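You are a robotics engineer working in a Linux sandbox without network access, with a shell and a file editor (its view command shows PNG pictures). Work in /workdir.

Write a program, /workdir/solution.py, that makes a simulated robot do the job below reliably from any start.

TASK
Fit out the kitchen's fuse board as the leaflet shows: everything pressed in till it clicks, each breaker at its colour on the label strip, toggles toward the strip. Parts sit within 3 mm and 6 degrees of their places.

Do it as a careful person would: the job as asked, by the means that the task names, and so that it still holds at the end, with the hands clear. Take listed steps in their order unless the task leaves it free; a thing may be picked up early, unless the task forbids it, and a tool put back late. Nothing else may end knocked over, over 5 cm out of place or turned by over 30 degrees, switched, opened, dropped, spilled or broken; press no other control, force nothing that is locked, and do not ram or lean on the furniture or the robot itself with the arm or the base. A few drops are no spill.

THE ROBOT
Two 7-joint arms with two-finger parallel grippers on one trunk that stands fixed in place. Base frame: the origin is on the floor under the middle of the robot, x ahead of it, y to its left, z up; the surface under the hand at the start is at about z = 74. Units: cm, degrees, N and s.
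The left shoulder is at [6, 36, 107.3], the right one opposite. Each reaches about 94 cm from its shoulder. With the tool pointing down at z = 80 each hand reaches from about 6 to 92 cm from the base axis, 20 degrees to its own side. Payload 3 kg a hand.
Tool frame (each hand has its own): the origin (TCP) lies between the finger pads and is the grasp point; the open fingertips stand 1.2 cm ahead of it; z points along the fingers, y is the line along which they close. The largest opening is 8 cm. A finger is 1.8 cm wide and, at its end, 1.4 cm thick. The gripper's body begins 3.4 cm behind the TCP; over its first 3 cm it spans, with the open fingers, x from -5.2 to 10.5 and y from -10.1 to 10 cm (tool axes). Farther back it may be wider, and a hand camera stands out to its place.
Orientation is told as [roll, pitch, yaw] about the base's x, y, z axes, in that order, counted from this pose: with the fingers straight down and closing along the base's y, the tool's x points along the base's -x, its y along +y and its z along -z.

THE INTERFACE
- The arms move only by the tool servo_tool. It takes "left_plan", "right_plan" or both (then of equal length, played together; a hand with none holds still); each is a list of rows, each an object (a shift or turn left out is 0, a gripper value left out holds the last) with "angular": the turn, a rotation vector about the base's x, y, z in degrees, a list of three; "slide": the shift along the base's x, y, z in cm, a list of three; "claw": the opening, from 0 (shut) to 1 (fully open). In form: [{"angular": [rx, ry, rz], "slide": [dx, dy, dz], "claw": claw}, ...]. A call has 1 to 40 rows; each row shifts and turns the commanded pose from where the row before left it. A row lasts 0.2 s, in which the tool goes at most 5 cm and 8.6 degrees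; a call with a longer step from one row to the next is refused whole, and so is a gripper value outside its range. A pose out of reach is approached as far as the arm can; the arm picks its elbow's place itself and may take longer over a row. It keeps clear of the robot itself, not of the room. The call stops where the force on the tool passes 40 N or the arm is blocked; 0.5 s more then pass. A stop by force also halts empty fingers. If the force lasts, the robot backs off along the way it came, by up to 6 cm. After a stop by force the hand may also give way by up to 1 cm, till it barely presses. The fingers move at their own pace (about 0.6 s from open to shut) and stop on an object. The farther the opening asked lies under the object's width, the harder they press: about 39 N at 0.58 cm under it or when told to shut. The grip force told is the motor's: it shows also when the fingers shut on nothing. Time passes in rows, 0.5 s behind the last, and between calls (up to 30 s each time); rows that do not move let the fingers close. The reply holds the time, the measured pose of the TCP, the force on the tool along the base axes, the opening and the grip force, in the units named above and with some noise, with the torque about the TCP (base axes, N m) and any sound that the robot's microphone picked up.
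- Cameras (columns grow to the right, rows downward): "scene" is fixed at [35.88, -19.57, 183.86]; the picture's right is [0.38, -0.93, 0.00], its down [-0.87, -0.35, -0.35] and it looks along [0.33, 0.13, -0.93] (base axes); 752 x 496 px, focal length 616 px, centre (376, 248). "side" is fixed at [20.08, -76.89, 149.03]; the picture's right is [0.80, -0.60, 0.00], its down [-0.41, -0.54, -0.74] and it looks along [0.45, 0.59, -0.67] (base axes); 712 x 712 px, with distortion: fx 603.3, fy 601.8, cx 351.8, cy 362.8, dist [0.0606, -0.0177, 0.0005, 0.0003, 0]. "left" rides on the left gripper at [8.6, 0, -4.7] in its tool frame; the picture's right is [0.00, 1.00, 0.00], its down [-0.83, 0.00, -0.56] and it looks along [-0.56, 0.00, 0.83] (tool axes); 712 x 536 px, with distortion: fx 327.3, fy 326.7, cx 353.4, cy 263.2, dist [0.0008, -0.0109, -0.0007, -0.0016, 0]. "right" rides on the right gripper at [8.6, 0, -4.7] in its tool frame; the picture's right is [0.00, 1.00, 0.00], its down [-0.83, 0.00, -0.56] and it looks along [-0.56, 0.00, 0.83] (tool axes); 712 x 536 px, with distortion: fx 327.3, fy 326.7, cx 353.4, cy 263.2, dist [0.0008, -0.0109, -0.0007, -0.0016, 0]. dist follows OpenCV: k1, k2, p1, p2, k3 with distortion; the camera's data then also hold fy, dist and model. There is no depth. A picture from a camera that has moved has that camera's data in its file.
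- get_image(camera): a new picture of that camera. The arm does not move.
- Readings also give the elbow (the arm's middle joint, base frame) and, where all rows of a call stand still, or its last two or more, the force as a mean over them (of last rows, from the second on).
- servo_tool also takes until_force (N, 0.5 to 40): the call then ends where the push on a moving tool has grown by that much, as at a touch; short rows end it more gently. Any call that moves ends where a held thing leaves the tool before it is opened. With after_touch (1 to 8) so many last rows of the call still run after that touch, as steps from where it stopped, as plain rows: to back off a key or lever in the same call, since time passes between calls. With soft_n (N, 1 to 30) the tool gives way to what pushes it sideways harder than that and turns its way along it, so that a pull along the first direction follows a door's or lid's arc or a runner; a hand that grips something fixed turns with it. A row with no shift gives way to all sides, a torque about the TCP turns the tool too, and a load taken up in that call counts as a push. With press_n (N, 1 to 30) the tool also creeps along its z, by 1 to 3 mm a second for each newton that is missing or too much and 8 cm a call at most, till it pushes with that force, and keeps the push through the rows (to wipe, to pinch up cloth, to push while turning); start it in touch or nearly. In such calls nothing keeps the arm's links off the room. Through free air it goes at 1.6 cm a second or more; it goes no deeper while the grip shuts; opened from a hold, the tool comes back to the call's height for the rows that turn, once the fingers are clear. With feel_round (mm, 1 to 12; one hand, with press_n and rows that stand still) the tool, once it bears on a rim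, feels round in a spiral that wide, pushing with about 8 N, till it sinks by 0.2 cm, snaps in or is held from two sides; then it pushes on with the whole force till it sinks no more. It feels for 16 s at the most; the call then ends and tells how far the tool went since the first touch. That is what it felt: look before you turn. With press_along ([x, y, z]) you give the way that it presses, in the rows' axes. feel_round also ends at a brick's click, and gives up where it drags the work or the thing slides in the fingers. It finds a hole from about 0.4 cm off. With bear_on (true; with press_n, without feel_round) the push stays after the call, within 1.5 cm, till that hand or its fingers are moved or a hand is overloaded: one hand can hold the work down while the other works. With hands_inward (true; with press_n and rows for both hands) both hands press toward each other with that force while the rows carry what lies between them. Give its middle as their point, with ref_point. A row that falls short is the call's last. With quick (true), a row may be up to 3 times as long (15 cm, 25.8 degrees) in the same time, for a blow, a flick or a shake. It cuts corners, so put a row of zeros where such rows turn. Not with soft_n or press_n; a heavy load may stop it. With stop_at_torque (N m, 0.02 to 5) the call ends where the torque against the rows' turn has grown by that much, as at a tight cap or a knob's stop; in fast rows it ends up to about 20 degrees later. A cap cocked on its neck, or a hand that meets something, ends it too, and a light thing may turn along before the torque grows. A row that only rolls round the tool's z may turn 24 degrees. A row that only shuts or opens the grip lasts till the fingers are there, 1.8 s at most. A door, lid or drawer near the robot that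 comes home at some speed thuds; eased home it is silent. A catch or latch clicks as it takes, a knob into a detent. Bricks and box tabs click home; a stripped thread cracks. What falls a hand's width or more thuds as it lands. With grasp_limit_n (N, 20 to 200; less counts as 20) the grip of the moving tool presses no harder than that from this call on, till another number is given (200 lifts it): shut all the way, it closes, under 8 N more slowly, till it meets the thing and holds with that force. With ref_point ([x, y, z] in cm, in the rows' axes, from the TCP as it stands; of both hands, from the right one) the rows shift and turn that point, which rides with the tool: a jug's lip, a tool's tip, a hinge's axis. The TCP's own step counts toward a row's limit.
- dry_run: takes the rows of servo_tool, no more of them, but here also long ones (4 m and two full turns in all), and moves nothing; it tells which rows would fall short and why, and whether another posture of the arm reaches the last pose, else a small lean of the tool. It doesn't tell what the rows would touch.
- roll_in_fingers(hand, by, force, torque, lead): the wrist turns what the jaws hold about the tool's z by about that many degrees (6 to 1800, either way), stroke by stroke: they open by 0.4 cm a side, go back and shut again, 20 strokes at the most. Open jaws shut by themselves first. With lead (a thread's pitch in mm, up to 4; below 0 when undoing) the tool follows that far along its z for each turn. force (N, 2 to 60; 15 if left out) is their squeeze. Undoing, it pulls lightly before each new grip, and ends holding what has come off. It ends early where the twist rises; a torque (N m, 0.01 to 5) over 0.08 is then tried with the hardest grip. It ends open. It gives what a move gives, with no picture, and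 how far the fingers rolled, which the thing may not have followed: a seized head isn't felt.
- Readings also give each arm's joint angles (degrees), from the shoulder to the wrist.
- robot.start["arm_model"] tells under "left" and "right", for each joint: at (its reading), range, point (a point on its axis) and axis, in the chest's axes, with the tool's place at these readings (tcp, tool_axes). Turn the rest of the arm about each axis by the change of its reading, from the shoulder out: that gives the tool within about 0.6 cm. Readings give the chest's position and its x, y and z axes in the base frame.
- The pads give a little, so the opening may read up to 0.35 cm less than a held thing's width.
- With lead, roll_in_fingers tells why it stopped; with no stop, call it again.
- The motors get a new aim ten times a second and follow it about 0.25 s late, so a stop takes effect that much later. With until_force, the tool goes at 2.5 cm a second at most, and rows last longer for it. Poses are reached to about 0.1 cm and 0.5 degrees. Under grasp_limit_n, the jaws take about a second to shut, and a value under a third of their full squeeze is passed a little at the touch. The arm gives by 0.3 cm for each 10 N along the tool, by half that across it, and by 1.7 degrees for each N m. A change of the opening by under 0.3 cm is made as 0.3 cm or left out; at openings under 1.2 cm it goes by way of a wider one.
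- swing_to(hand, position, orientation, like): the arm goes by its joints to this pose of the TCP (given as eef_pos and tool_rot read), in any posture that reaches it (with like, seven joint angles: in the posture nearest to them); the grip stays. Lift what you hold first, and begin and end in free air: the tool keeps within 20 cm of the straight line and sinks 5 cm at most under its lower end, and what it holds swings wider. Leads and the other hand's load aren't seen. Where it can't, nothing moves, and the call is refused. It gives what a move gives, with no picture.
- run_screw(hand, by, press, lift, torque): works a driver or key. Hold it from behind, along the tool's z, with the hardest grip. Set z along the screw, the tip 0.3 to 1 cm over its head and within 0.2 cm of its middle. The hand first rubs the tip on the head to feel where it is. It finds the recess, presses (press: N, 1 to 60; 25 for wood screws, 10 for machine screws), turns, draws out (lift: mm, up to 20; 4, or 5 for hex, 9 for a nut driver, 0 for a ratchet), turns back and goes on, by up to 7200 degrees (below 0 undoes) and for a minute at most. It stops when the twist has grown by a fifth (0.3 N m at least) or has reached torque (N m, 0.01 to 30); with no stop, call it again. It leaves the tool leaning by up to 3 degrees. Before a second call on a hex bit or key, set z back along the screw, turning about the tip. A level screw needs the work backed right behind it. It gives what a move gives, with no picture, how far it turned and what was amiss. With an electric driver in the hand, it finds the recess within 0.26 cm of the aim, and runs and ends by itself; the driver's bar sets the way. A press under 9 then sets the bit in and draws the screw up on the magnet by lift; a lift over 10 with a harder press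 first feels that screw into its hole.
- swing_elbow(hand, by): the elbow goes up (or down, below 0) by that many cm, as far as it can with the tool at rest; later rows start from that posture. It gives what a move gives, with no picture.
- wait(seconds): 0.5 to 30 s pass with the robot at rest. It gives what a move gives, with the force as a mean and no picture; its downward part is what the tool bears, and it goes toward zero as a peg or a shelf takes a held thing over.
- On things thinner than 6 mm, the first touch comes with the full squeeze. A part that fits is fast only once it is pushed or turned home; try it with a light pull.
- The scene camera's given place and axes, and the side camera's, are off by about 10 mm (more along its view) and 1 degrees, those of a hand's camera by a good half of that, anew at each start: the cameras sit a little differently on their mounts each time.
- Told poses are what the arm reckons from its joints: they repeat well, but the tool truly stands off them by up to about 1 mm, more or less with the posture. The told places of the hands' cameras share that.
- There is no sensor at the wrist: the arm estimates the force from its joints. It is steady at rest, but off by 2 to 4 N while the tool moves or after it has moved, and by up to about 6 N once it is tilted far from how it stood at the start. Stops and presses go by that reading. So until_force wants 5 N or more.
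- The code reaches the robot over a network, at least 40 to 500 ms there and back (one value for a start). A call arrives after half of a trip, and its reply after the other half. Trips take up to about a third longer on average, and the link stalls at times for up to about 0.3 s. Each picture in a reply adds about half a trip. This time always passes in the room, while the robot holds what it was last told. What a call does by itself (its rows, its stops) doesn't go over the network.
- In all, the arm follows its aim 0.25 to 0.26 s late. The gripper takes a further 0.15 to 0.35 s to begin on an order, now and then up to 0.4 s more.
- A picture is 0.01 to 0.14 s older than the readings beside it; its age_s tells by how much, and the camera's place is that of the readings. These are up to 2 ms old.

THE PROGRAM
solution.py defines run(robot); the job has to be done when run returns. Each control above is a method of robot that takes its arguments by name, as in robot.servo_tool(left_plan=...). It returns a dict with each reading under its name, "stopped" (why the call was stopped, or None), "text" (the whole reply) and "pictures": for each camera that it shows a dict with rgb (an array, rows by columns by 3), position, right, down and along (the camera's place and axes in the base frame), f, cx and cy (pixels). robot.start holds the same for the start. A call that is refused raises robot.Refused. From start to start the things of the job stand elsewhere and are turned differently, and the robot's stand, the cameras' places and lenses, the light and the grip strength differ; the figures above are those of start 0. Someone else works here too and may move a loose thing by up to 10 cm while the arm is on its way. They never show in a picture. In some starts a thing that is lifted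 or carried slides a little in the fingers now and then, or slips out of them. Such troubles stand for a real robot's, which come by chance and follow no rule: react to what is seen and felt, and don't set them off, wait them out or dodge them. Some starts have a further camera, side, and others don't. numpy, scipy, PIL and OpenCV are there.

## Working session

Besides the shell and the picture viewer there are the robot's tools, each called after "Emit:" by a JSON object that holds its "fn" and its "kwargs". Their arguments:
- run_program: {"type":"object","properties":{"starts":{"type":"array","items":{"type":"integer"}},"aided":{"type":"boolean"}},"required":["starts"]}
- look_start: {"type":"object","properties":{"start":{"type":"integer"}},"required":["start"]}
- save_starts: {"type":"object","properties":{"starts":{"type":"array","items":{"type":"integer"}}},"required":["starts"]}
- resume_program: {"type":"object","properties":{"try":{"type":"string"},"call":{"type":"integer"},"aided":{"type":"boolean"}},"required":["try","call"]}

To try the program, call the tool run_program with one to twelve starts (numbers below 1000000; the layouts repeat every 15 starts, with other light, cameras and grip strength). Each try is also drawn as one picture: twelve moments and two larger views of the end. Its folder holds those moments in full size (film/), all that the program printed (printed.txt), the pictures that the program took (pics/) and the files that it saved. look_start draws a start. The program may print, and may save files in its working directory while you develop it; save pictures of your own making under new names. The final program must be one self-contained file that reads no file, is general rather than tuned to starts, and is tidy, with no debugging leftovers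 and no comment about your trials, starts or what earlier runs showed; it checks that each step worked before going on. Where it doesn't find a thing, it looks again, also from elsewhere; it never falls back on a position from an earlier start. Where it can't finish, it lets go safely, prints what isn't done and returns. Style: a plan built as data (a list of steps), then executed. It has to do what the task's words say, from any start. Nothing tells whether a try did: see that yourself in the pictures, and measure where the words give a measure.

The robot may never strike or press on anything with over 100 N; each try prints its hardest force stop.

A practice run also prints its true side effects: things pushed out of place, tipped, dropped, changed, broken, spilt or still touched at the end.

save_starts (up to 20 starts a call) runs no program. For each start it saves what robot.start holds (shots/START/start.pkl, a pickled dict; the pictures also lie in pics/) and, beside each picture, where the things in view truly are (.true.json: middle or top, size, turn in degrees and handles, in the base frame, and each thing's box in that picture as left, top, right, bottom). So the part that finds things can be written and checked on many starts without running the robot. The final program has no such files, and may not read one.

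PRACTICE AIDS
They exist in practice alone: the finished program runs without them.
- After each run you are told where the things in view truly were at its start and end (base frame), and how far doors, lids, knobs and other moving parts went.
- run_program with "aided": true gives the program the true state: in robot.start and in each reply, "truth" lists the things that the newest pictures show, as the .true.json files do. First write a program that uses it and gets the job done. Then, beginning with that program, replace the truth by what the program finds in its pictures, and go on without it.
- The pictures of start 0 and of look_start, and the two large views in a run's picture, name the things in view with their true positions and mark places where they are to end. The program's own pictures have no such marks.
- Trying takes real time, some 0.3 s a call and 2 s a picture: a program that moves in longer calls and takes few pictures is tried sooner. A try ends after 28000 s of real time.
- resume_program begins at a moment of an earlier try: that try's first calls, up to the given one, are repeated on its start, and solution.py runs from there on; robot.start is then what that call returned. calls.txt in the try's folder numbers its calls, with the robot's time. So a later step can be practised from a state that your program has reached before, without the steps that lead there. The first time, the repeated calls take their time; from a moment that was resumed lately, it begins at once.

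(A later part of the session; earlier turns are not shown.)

View /workdir/runs/002_start1/pics/000_scene.png

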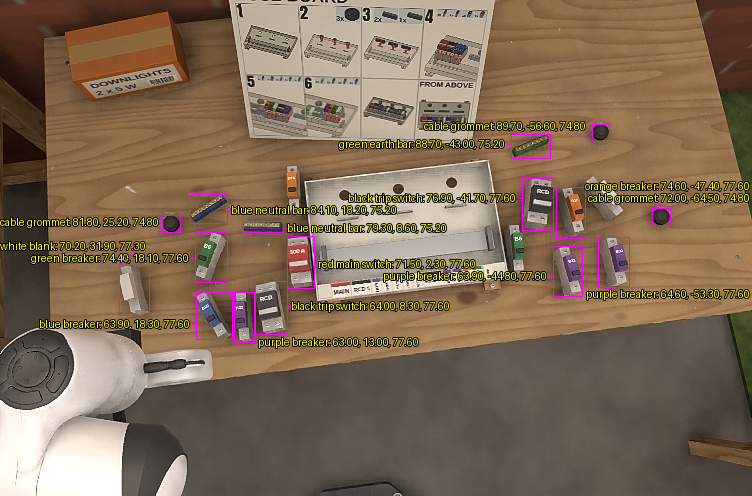

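View /workdir/runs/002_start1/pics/000_side.png

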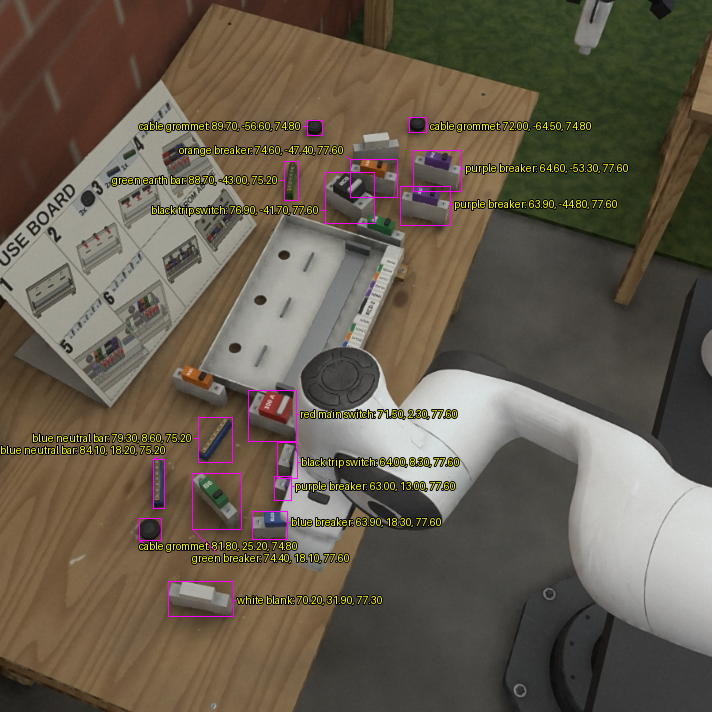

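```bash
cd /workdir; mkdir -p dev; cat > dev/base.py <<'EOF'
import numpy as np, cv2, pickle, time
from scipy.spatial.transform import Rotation as Rot
R0=np.diag([-1.,1.,-1.])
def rpy(r,p,y): return Rot.from_euler('xyz',[r,p,y],degrees=True).as_matrix()@R0
class Arm:
    def __init__(s,robot,h):
        s.r=robot;s.h=h;s.last=robot.start
        s.p=np.array(robot.start[h+'_eef_pos']);s.R=rpy(*robot.start[h+'_tool_rot'])
    def meas(s):
        return np.array(s.last[s.h+'_eef_pos']),rpy(*s.last[s.h+'_tool_rot'])
    def go(s,p,R=None,claw=None,step=4.0,hold=1,**kw):
        p=np.array(p,float);R=s.R if R is None else R
        d=p-s.p;rv=Rot.from_matrix(R@s.R.T).as_rotvec(degrees=True)
        n=int(max(1,np.ceil(np.linalg.norm(d)/step),np.ceil(np.linalg.norm(rv)/8)))
        rows=[{'slide':(d/n).tolist(),'angular':(rv/n).tolist()} for i in range(n)]+[{} for i in range(hold)]
        if claw is not None: rows[0]['claw']=claw
        s.last=s.r.servo_tool(**{s.h+'_plan':rows},**kw)
        s.p,s.R=p,R
        if s.last['stopped']: s.p,s.R=s.meas()
        print('go',s.h,np.round(p,2),'->',s.last[s.h+'_eef_pos'],s.last[s.h+'_tool_rot'],'F',s.last[s.h+'_ft_force'],'op',s.last[s.h+'_opening'],s.last['stopped'],list(s.last.get('pictures',{})),'t',s.last['t'])
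        return s.last
    def pic(s,name,cam=None):
        cam=cam or s.h
        o=s.r.get_image(camera=cam)
        p=o['pictures'][cam]
        pickle.dump({'pic':p,'o':{k:v for k,v in o.items() if k!='pictures'}},open(name+'.pkl','wb'))
        return p
EOF
cat dev/base.py > solution.py; cat >> solution.py <<'EOF'
def run(robot):
    L=Arm(robot,'left');A=Arm(robot,'right')
    o=A.go([50,-50,105]);print(o['text'])
    o=robot.get_image(camera='scene');print(o['text'],o.keys())
    A.go([70,-20,105],rpy(0,-15,0));A.pic('l0')
    A.go([82,-16,100],rpy(0,-15,0));A.pic('l1')
    A.go([84,-10,97],rpy(0,-15,0));A.pic('l2')
    A.go([84,-26,97],rpy(0,-15,0));A.pic('l3')
    A.go([84,-26,91],rpy(0,-10,0));A.pic('l4')
    A.go([84,-10,91],rpy(0,-10,0));A.pic('l5')
    A.go([72,-18,92],rpy(0,0,0));A.pic('b0')
    A.go([68,-18,86],rpy(0,0,0));A.pic('b1')
    A.go([64,-18,92],rpy(0,0,0));A.pic('b2')
    A.go([70,-18,96],rpy(0,25,0));A.pic('b3')
    A.go([70,-26,88],rpy(0,25,0));A.pic('b4')
    A.go([70,-10,88],rpy(0,25,0));A.pic('b5')
    A.go([62,-48,90],rpy(0,0,0));A.pic('p0')
    A.go([74,-48,88],rpy(0,0,0));A.pic('p1')
    A.go([86,-48,82],rpy(0,0,0));A.pic('p2')
EOF
```

```text
(no output)
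```

Emit:
{"fn": "run_program", "kwargs": {"starts": [1]}}

```text
start 1: the program ran to its end; ended at 39 s after 32 calls; force stops 0; side effects: none; picture: runs/003_start1/film.png
truly, at the start (base frame, cm): cable grommet middle [81.8, 25.2, 74.8], turned -105.0 degrees; cable grommet middle [72.0, -64.5, 74.8], turned -126.0 degrees; cable grommet middle [89.7, -56.6, 74.8], turned -74.0 degrees; green earth bar middle [88.7, -43.0, 75.2], turned -73.0 degrees; blue neutral bar middle [79.3, 8.6, 75.2], turned -98.0 degrees; blue neutral bar middle [84.1, 18.2, 75.2], turned -62.0 degrees; red main switch middle [71.5, 2.3, 77.6], turned -90.0 degrees; black trip switch middle [64.0, 8.3, 77.6], turned -85.0 degrees; purple breaker middle [63.9, -44.8, 77.6], turned -85.0 degrees; blue breaker middle [63.9, 18.3, 77.6], turned -67.0 degrees; orange breaker middle [74.6, -47.4, 77.6], turned -85.0 degrees; green breaker middle [74.4, 18.1, 77.6], turned -116.0 degrees; white blank middle [70.2, 31.9, 77.3], turned -80.0 degrees; black trip switch middle [76.9, -41.7, 77.6], turned -107.0 degrees; purple breaker middle [63.0, 13.0, 77.6], turned -90.0 degrees; purple breaker middle [64.6, -53.3, 77.6], turned -88.0 degrees
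truly, at the end (base frame, cm): cable grommet middle [81.8, 25.2, 74.8], turned -105.0 degrees; cable grommet middle [72.0, -64.5, 74.8], turned -126.0 degrees; cable grommet middle [89.7, -56.6, 74.8], turned -74.0 degrees; green earth bar middle [88.7, -43.0, 75.2], turned -73.0 degrees; blue neutral bar middle [79.3, 8.6, 75.2], turned -98.0 degrees; blue neutral bar middle [84.1, 18.2, 75.2], turned -62.0 degrees; red main switch middle [71.5, 2.3, 77.6], turned -90.0 degrees; black trip switch middle [64.0, 8.3, 77.6], turned -85.0 degrees; purple breaker middle [63.9, -44.8, 77.6], turned -85.0 degrees; blue breaker middle [63.9, 18.3, 77.6], turned -67.0 degrees; orange breaker middle [74.6, -47.4, 77.6], turned -85.0 degrees; green breaker middle [74.4, 18.1, 77.6], turned -116.0 degrees; white blank middle [70.2, 31.9, 77.3], turned -80.0 degrees; black trip switch middle [76.9, -41.7, 77.6], turned -107.0 degrees; purple breaker middle [63.0, 13.0, 77.6], turned -90.0 degrees; purple breaker middle [64.6, -53.3, 77.6], turned -88.0 degrees
p 8.01 None [] t 2.3
t: 2.3
left_eef_pos: [53.3, 21.73, 105.17]
left_tool_rot: [-0.1, -0.1, 0.0]
left_ft_force: [0.3, 0.2, -0.2]
left_ft_torque: [-0.11, -0.09, -0.13]
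left_opening: 8.01
left_finger_force: 0.2
left_joint angles: [9.9, -7.9, 6.7, 130.7, 1.2, 57.1, 15.9]
left_elbow: [9.51, 34.41, 139.69]
right_eef_pos: [49.96, -49.96, 104.98]
right_tool_rot: [0.0, 0.0, 0.1]
right_ft_force: [-1.1, -0.8, -2.2]
right_ft_torque: [0.06, -0.17, -0.05]
right_opening: 8.01
right_finger_force: 0.0
right_joint angles: [-29.1, -13.6, 11.0, 136.8, 3.1, 56.6, -20.1]
right_elbow: [7.21, -34.8, 139.91]
right joints allow a turn about the tool's z of: [140.0, -190.0]
chest position: [0.0, 0.01, 107.29]
chest axes: [[1.0, 0.0, 0.0], [0.0, 1.0, 0.0], [0.0, 0.0, 1.0]]
taken dict_keys(['stopped', 'text', 'taken', 'pictures'])
go right [ 70. -20. 105.] -> [70.01, -19.98, 105.01] [-0.1, -14.8, -0.2] F [2.0, 0.8, -0.4] op 8.01 None [] t 5.7
go right [ 82. -16. 100.] -> [82.04, -16.01, 99.99] [0.0, -14.8, -0.2] F [0.3, -0.8, 0.8] op 8.01 None [] t 8.0
go right [ 84. -10.  97.] -> [83.96, -9.97, 96.96] [0.0, -15.0, -0.1] F [1.3, -0.7, 0.1] op 8.01 None [] t 9.9
go right [ 84. -26.  97.] -> [83.97, -26.02, 96.98] [0.0, -15.1, -0.1] F [0.3, -0.7, -0.3] op 8.01 None [] t 12.2
go right [ 84. -26.  91.] -> [84.0, -26.03, 90.96] [-0.2, -9.9, -0.1] F [0.3, 0.4, -1.3] op 8.01 None [] t 14.1
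go right [ 84. -10.  91.] -> [83.92, -9.9, 90.95] [-0.2, -9.9, 0.0] F [-0.4, -0.3, -1.3] op 8.01 None [] t 16.3
go right [ 72. -18.  92.] -> [71.99, -18.04, 91.99] [0.0, -0.1, 0.2] F [0.4, -0.7, -2.2] op 8.01 None [] t 18.5
go right [ 68. -18.  86.] -> [67.97, -18.0, 86.05] [0.0, -0.1, 0.2] F [-0.1, -1.9, -1.4] op 8.01 None [] t 20.3
go right [ 64. -18.  92.] -> [63.98, -17.98, 92.01] [0.0, -0.2, 0.2] F [0.0, -0.2, -0.6] op 8.01 None [] t 22.2
go right [ 70. -18.  96.] -> [69.99, -18.0, 96.01] [-0.2, 25.1, -0.1] F [-0.4, -3.8, -2.5] op 8.01 None [] t 24.4
go right [ 70. -26.  88.] -> [69.94, -26.04, 88.04] [-0.2, 25.1, -0.2] F [-1.3, -1.3, -3.7] op 8.01 None [] t 26.5
go right [ 70. -10.  88.] -> [69.95, -10.03, 88.0] [0.0, 25.0, 0.0] F [0.1, -3.4, -3.5] op 8.01 None [] t 28.7
go right [ 62. -48.  90.] -> [62.0, -48.03, 90.06] [0.0, 0.2, -0.1] F [-0.6, -0.3, -1.9] op 8.01 None [] t 32.8
go right [ 74. -48.  88.] -> [74.01, -48.02, 88.0] [0.0, 0.1, 0.0] F [0.5, 0.4, -2.4] op 8.01 None [] t 35.0
go right [ 86. -48.  82.] -> [85.79, -48.06, 82.08] [0.0, -0.3, 0.0] F [-1.2, -0.4, -1.8] op 8.01 None [] t 38.3
```

```bash
cd /workdir; ls runs/003_start1 runs/003_start1/pics; cat runs/003_start1/calls.txt | head -8; cat runs/003_start1/printed.txt | head -5
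```

```text
runs/003_start1:
b0.pkl
b1.pkl
b2.pkl
b3.pkl
b4.pkl
b5.pkl
calls.txt
film
film.png
l0.pkl
l1.pkl
l2.pkl
l3.pkl
l4.pkl
l5.pkl
p0.pkl
p1.pkl
p2.pkl
pics
printed.txt
solution.py

runs/003_start1/pics:
000_left.json
000_left.png
000_right.json
000_right.png
000_scene.json
000_scene.png
000_side.json
000_side.png
002_scene.json
002_scene.png
004_right.json
004_right.png
007_right.json
007_right.png
009_right.json
009_right.png
011_right.json
011_right.png
014_right.json
014_right.png
016_right.json
016_right.png
018_right.json
018_right.png
021_right.json
021_right.png
023_right.json
023_right.png
025_right.json
025_right.png
028_right.json
028_right.png
030_right.json
030_right.png
033_right.json
033_right.png
035_right.json
035_right.png
038_right.json
038_right.png
1 2.3 s servo_tool
2 2.6 s get_image
3 5.7 s servo_tool
4 6.0 s get_image
5 8.0 s servo_tool
6 8.3 s get_image
7 9.9 s servo_tool
8 10.2 s get_image
go right [ 50. -50. 105.] -> [49.96, -49.96, 104.98] [0.0, 0.0, 0.1] F [-1.1, -0.8, -2.2] op 8.01 None [] t 2.3
t: 2.3
left_eef_pos: [53.3, 21.73, 105.17]
left_tool_rot: [-0.1, -0.1, 0.0]
left_ft_force: [0.3, 0.2, -0.2]
```

```bash
cd /workdir; cat > dev/show.py <<'EOF'
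import sys,pickle,cv2,numpy as np
# usage: show.py out cols scale files...
out,cols,sc=sys.argv[1],int(sys.argv[2]),float(sys.argv[3])
ims=[]
for f in sys.argv[4:]:
    if f.endswith('.pkl'): im=pickle.load(open(f,'rb'))['pic']['rgb'][:,:,::-1]
    else: im=cv2.imread(f)
    if im.shape[:2]==(536,712): im=im[::-1,::-1]
    im=cv2.resize(np.ascontiguousarray(im),None,fx=sc,fy=sc,interpolation=cv2.INTER_CUBIC if sc>1 else cv2.INTER_AREA)
    cv2.putText(im,f.split('/')[-1],(5,20),0,0.6,(0,255,255),1)
    ims.append(im)
H=max(i.shape[0] for i in ims);W=max(i.shape[1] for i in ims)
ims=[cv2.copyMakeBorder(i,0,H-i.shape[0],0,W-i.shape[1],0) for i in ims]
while len(ims)%cols: ims.append(ims[0]*0)
cv2.imwrite(out,np.vstack([np.hstack(ims[k:k+cols]) for k in range(0,len(ims),cols)]))
EOF
R=runs/003_start1; python3 dev/show.py v/a.png 1 2 $R/l1.pkl; python3 dev/show.py v/b.png 2 1 $R/l2.pkl $R/l3.pkl $R/l4.pkl $R/l5.pkl;
```

```text
(no output)
```

View /workdir/v/a.png

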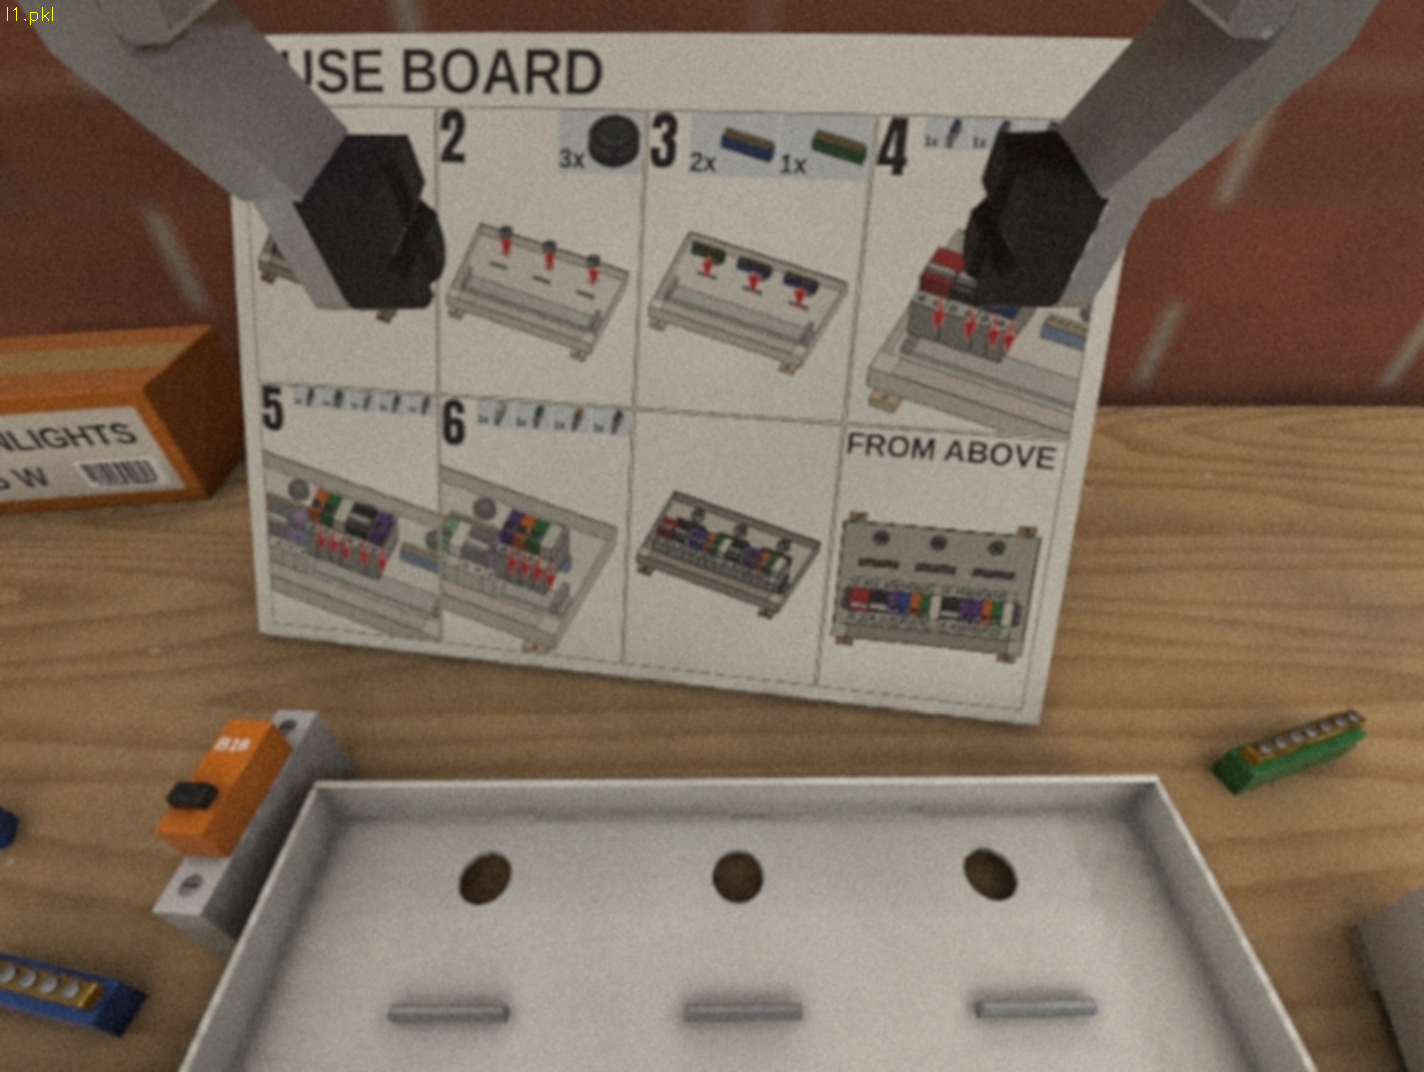

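View /workdir/v/b.png

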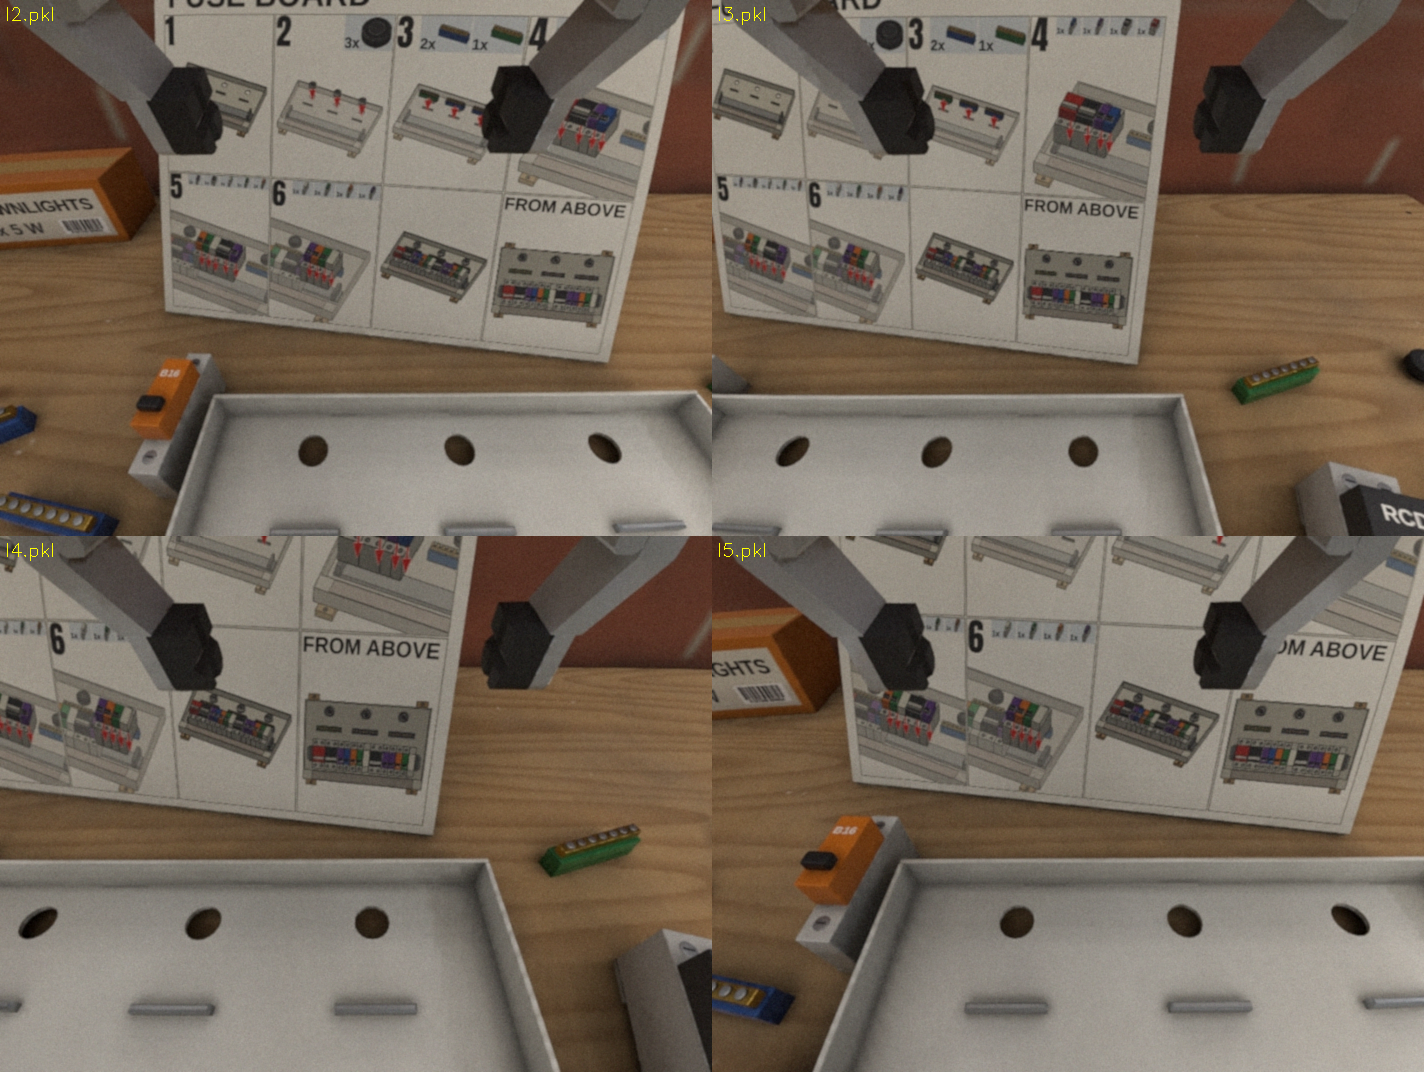

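```bash
cd /workdir; R=runs/003_start1; python3 dev/show.py v/a.png 1 2 $R/b2.pkl; python3 dev/show.py v/b.png 2 1 $R/b0.pkl $R/b1.pkl $R/b3.pkl $R/b4.pkl; python3 dev/show.py v/c.png 2 1 $R/b5.pkl $R/p0.pkl $R/p1.pkl $R/p2.pkl
```

```text
(no output)
```

View /workdir/v/a.png

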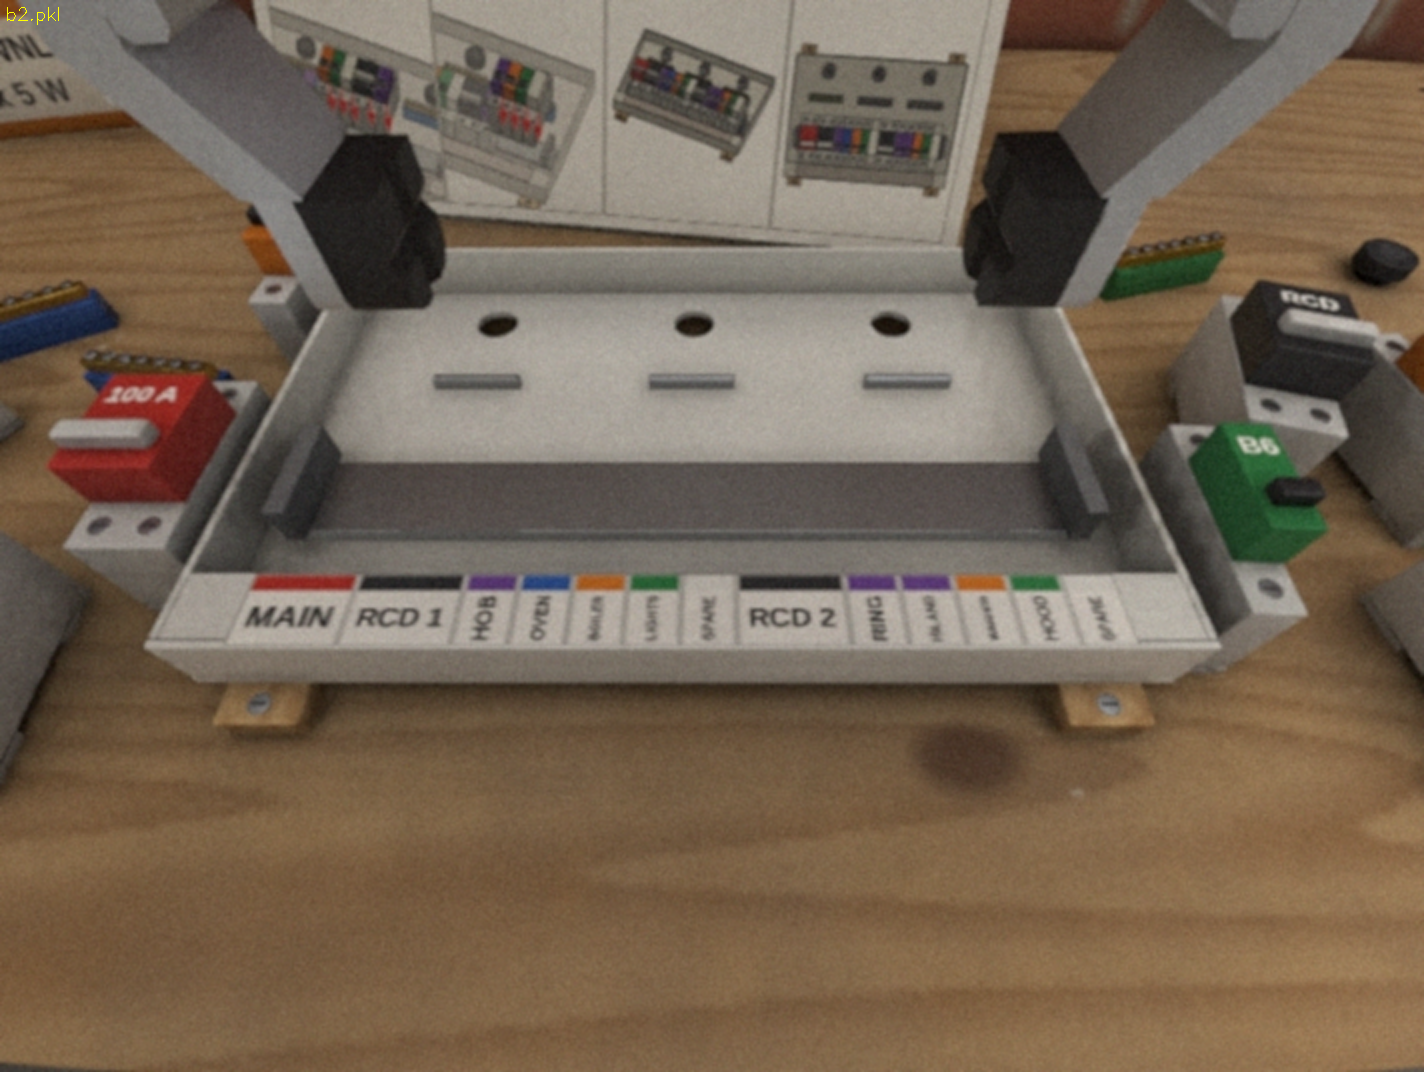

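View /workdir/v/b.png

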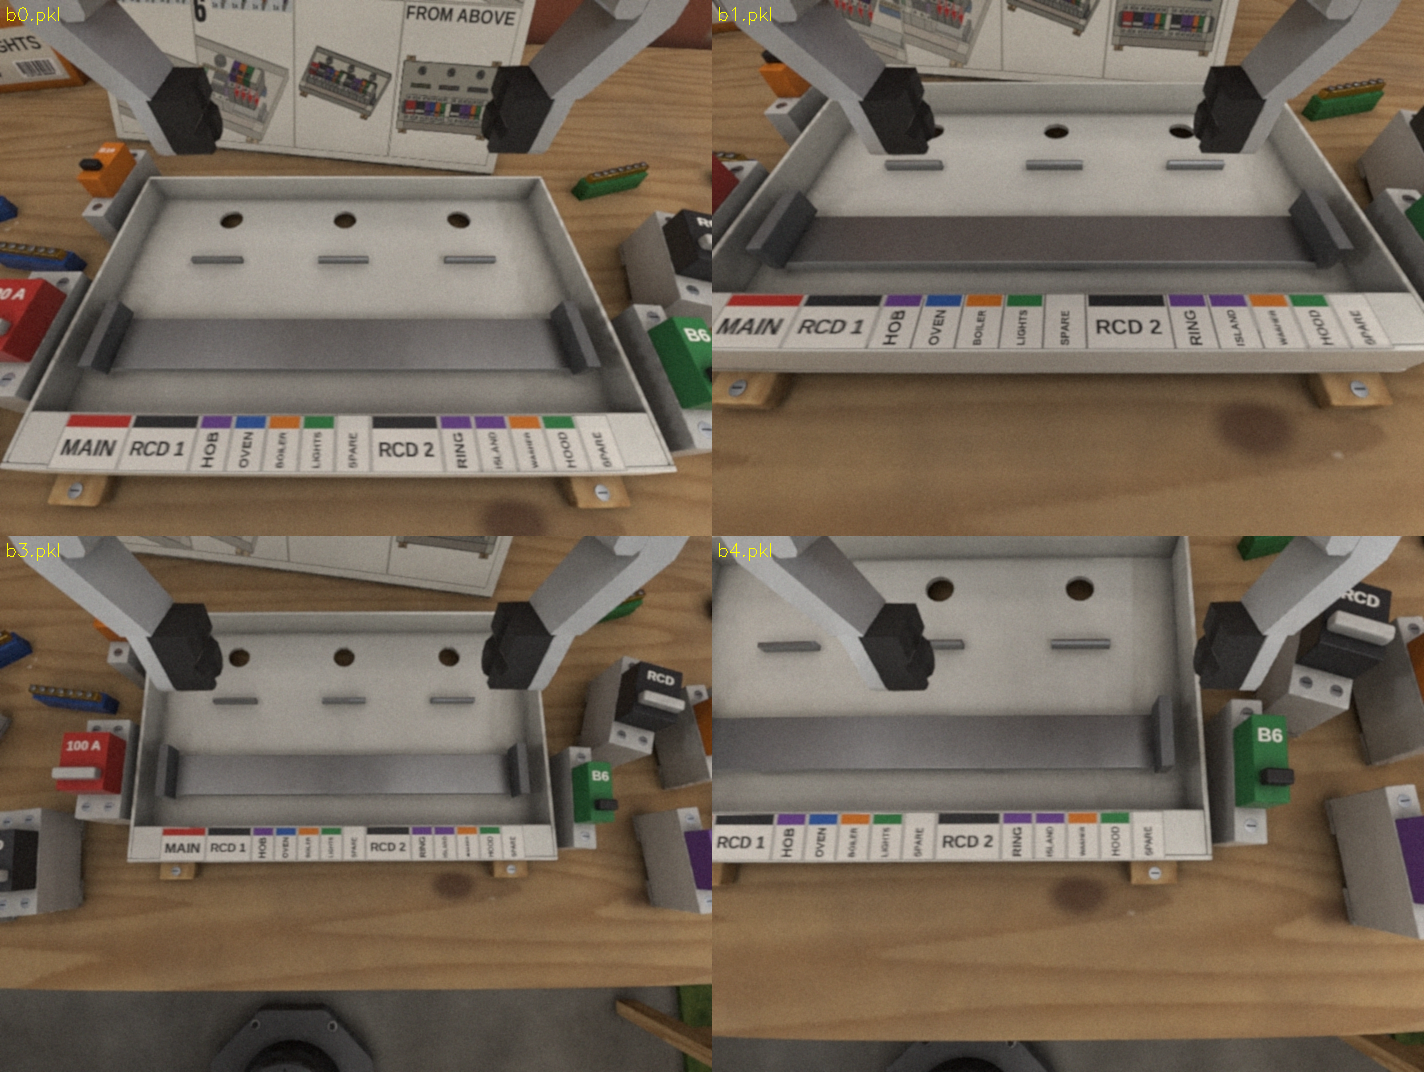

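View /workdir/v/c.png

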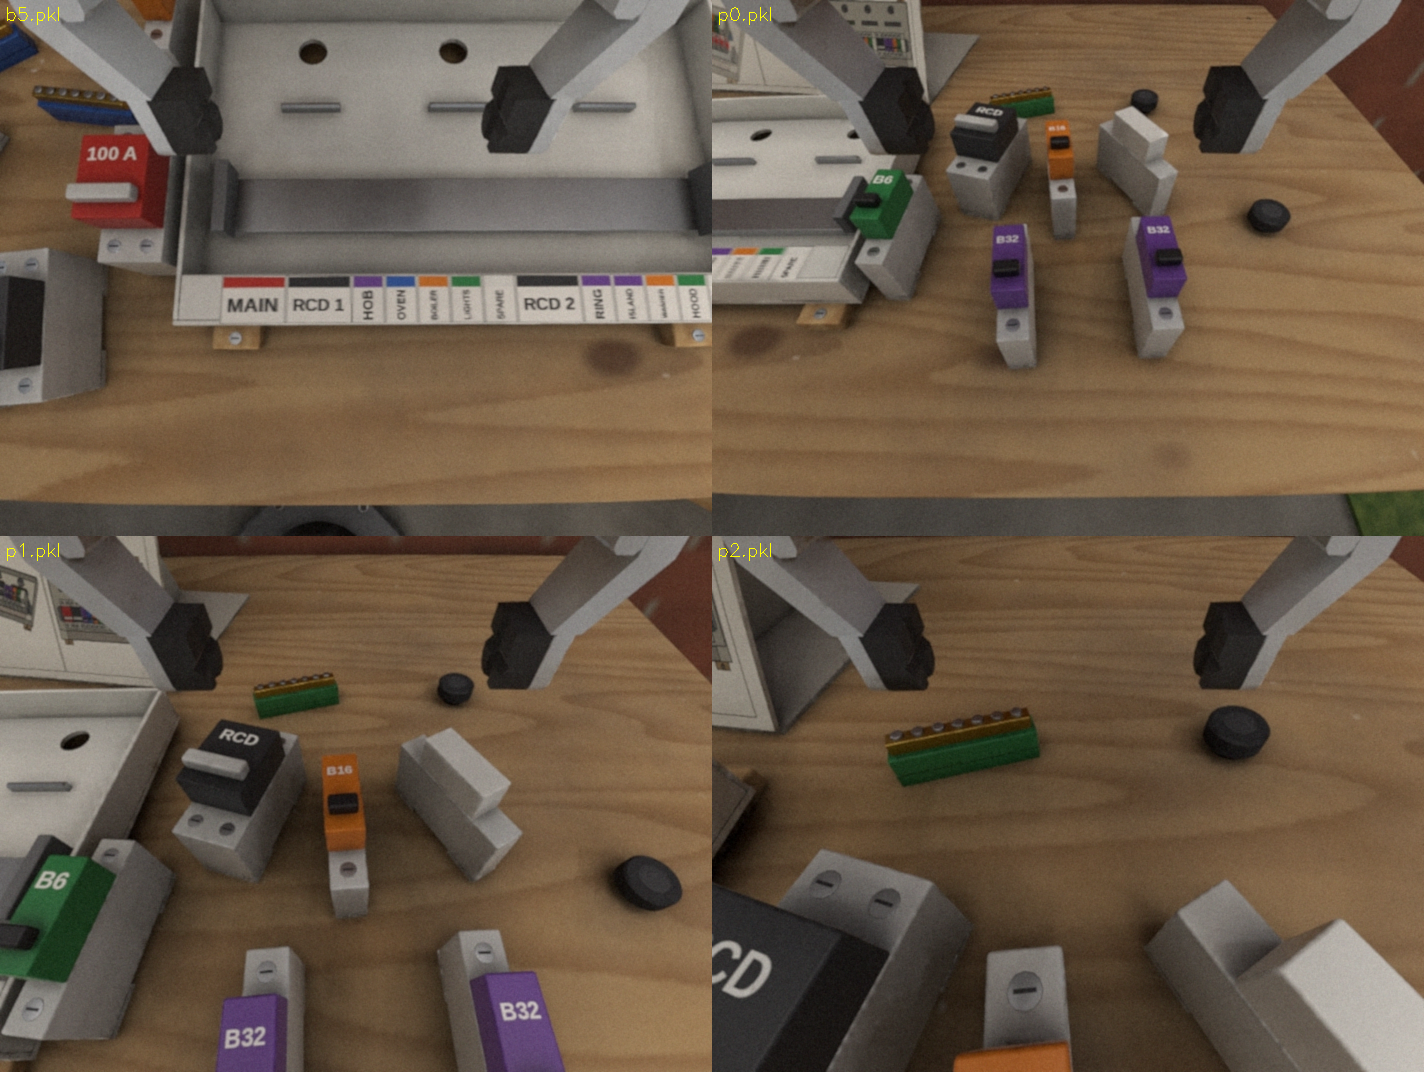

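```bash
cd /workdir; cat > dev/geo.py <<'EOF'
import numpy as np,cv2,pickle,json
from scipy.spatial.transform import Rotation as Rot
class Cam:
    def __init__(s,p):
        s.rgb=p['rgb'];s.c=np.array(p['position'],float)
        M=np.array([p['right'],p['down'],p['along']],float).T
        U,_,V=np.linalg.svd(M);s.R=U@V
        s.K=np.array([[p['f'],0,p['cx']],[0,p.get('fy',p['f']),p['cy']],[0,0,1.]]);s.d=np.array(p.get('dist',np.zeros(5)),float)
    def proj(s,P):
        P=np.asarray(P,float);q=(P.reshape(-1,3)-s.c)@s.R
        x,y=q[:,0]/q[:,2],q[:,1]/q[:,2];k1,k2,p1,p2,k3=s.d;r=x*x+y*y;g=1+r*(k1+r*(k2+r*k3))
        u=x*g+2*p1*x*y+p2*(r+2*x*x);v=y*g+p1*(r+2*y*y)+2*p2*x*y
        return np.c_[u*s.K[0,0]+s.K[0,2],v*s.K[1,1]+s.K[1,2]].reshape(P.shape[:-1]+(2,))
    def ray(s,uv):
        n=cv2.undistortPoints(np.array(uv,float).reshape(-1,1,2),s.K,s.d).reshape(-1,2)
        d=np.c_[n,np.ones(len(n))]@s.R.T
        return d/np.linalg.norm(d,axis=1)[:,None]
    def onz(s,uv,z):
        d=s.ray(uv);return s.c+d*((z-s.c[2])/d[:,2])[:,None]
def load(f): return Cam(pickle.load(open(f,'rb'))['pic'])
def loadpng(f):
    p=json.load(open(f[:-4]+'.json'));p['rgb']=cv2.imread(f)[:,:,::-1].copy();return Cam(p)
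def tri(obs):
    A=np.zeros((3,3));b=np.zeros(3)
    for c,uv in obs:
        d=c.ray(uv)[0];M=np.eye(3)-np.outer(d,d);A+=M;b+=M@c.c
    P=np.linalg.solve(A,b)
    return P,[float(np.round(np.linalg.norm(c.proj(P)-uv),1)) for c,uv in obs]
EOF
cat > dev/t1.py <<'EOF'
from geo import *
R='../runs/003_start1/'
C={n:load(R+n+'.pkl') for n in 'b0 b1 b2 b3 b4 b5 l1 l2 l3 p0 p1 p2'.split()}
def o(n,x,y,s=1): return (C[n],np.array([711-(x+.5)/s+.5,535-(y+.5)/s+.5]))
def T(name,*obs):
    P,e=tri(obs);print(name,np.round(P,2),e)
T('holeL',o('b2',498,324,2),o('b0',231,220),o('b3',239,121),o('l1',485,878,2),o('b5',313,52))
T('holeM',o('b2',694,324,2),o('b0',345,220),o('b3',344,121),o('l1',738,877,2),o('b5',453,51),o('b4',228,53))
T('holeR',o('b2',891,324,2),o('b0',458,220),o('b3',449,121),o('l1',990,874,2),o('b4',367,52))
T('FL',o('b2',146,646,2),o('b0',1,466),o('b3',128,324),o('b5',174,324))
T('FR',o('b2',1218,646,2),o('b0',676,469),o('b3',557,323),o('b4',499,322))
T('BL',o('b0',149,177),o('l1',316,783,2),o('l2',214,395))
T('BR',o('b0',542,178),o('l1',1158,777,2),o('l2',697,392),o('l3',471,395))
T('red back left',o('b2',256,576,2),o('b0',70,415),o('b3',163,292),o('b5',223,278))
T('green back right',o('b2',1055,576,2),o('b0',570,417),o('b3',498,292),o('b4',415,277))
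T('ribL top left',o('b2',434,378,2),o('b0',192,258),o('b3',213,164),o('l1',388,1014,2),o('b5',281,106))
T('ribL top right',o('b2',521,378,2),o('b0',243,258),o('b3',257,164),o('l1',508,1014,2),o('b5',340,106))
T('rail back left',o('b2',340,463,2),o('b0',131,318),o('b3',178,219),o('b5',238,180))
T('rail front left',o('b2',308,530,2),o('b0',110,368),o('b3',176,258),o('b5',236,232))
T('stop front left',o('b2',263,512,2),o('b0',80,366),o('b3',156,260),o('b5',211,235))
T('stop back right',o('b2',324,427,2),o('b0',120,303),o('b3',169,208),o('b5',228,161))
T('leaf BR',o('l1',1040,724,2),o('l2',609,361),o('l3',426,363),o('b0',493,173))
T('leaf BL',o('l1',259,632,2),o('l2',165,311),o('b0',117,136))
T('orange nose front right top',o('p0',361,163),o('p1',364,293))
T('orange nose back left top',o('p0',334,121),o('p1',322,220))
T('orange screw',o('p0',351,189),o('p1',348,333))
T('white nose',o('p0',424,107),o('p1',447,193))
T('white nose2',o('p0',455,135),o('p1',509,247))
T('white body',o('p0',463,170),o('p1',521,296))
EOF
cd dev; python3 t1.py
python3 - <<'EOF'
from geo import *
ims=[]
for i in range(15):
    s=pickle.load(open(f'../shots/{i}/start.pkl','rb'))
    n='right' if i not in (1,4) else 'scene'
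    c=Cam(s['pictures'][n])
    X,Y=np.meshgrid(np.arange(92,58,-0.1),np.arange(15,-45,-0.1),indexing='ij')
    uv=c.proj(np.dstack([X,Y,X*0+78.5])).astype(np.float32)
    im=cv2.remap(c.rgb,uv[...,0],uv[...,1],cv2.INTER_CUBIC)[:,:,::-1].copy()
    cv2.putText(im,str(i),(5,20),0,0.7,(0,255,255),2);ims.append(im)
cv2.imwrite('../v/a.png',np.vstack([np.hstack(ims[k:k+3]) for k in range(0,15,3)]))
EOF
```

```text
holeL [83.3  -6.86 75.57] [0.7, 0.5, 0.4, 1.3, 0.3]
holeM [ 83.33 -16.84  75.54] [0.7, 0.6, 0.6, 1.2, 0.8, 0.6]
holeR [ 83.31 -26.79  75.61] [0.4, 0.3, 0.7, 1.4, 0.9]
FL [6.420e+01 1.000e-02 7.796e+01] [1.3, 0.9, 0.4, 0.5]
FR [ 64.29 -33.65  78.15] [0.4, 1.5, 0.6, 0.5]
BL [8.602e+01 4.000e-02 7.801e+01] [0.9, 0.6, 0.7]
BR [ 86.17 -33.96  77.91] [0.6, 0.6, 0.7, 0.5]
red back left [66.72 -2.59 78.09] [0.9, 0.9, 0.4, 0.5]
green back right [ 66.72 -29.17  78.28] [0.3, 1.0, 0.8, 0.6]
ribL top left [78.67 -4.92 76.1 ] [0.7, 0.8, 0.3, 0.8, 0.8]
ribL top right [78.7  -8.93 76.04] [0.8, 0.9, 0.5, 1.4, 1.6]
rail back left [73.33 -2.34 76.3 ] [0.1, 0.4, 0.8, 1.0]
rail front left [69.79 -2.49 76.49] [1.5, 0.6, 0.5, 0.7]
stop front left [69.3  -1.82 78.13] [1.4, 3.2, 0.3, 3.2]
stop back right [73.73 -2.37 77.92] [0.8, 1.4, 0.6, 0.5]
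leaf BR [ 90.97 -32.03  74.57] [0.3, 1.2, 0.3, 1.1]
leaf BL [96.74  9.36 74.97] [0.4, 0.1, 0.3]
orange nose front right top [ 73.09 -48.32  79.68] [0.3, 0.4]
orange nose back left top [ 76.71 -46.27  80.71] [0.0, 0.0]
orange screw [ 71.58 -47.59  78.59] [0.1, 0.2]
white nose [ 79.22 -53.21  80.3 ] [3.0, 4.4]
white nose2 [ 75.04 -55.18  80.63] [0.2, 0.3]
white body [ 73.39 -55.98  78.84] [0.8, 1.2]
```

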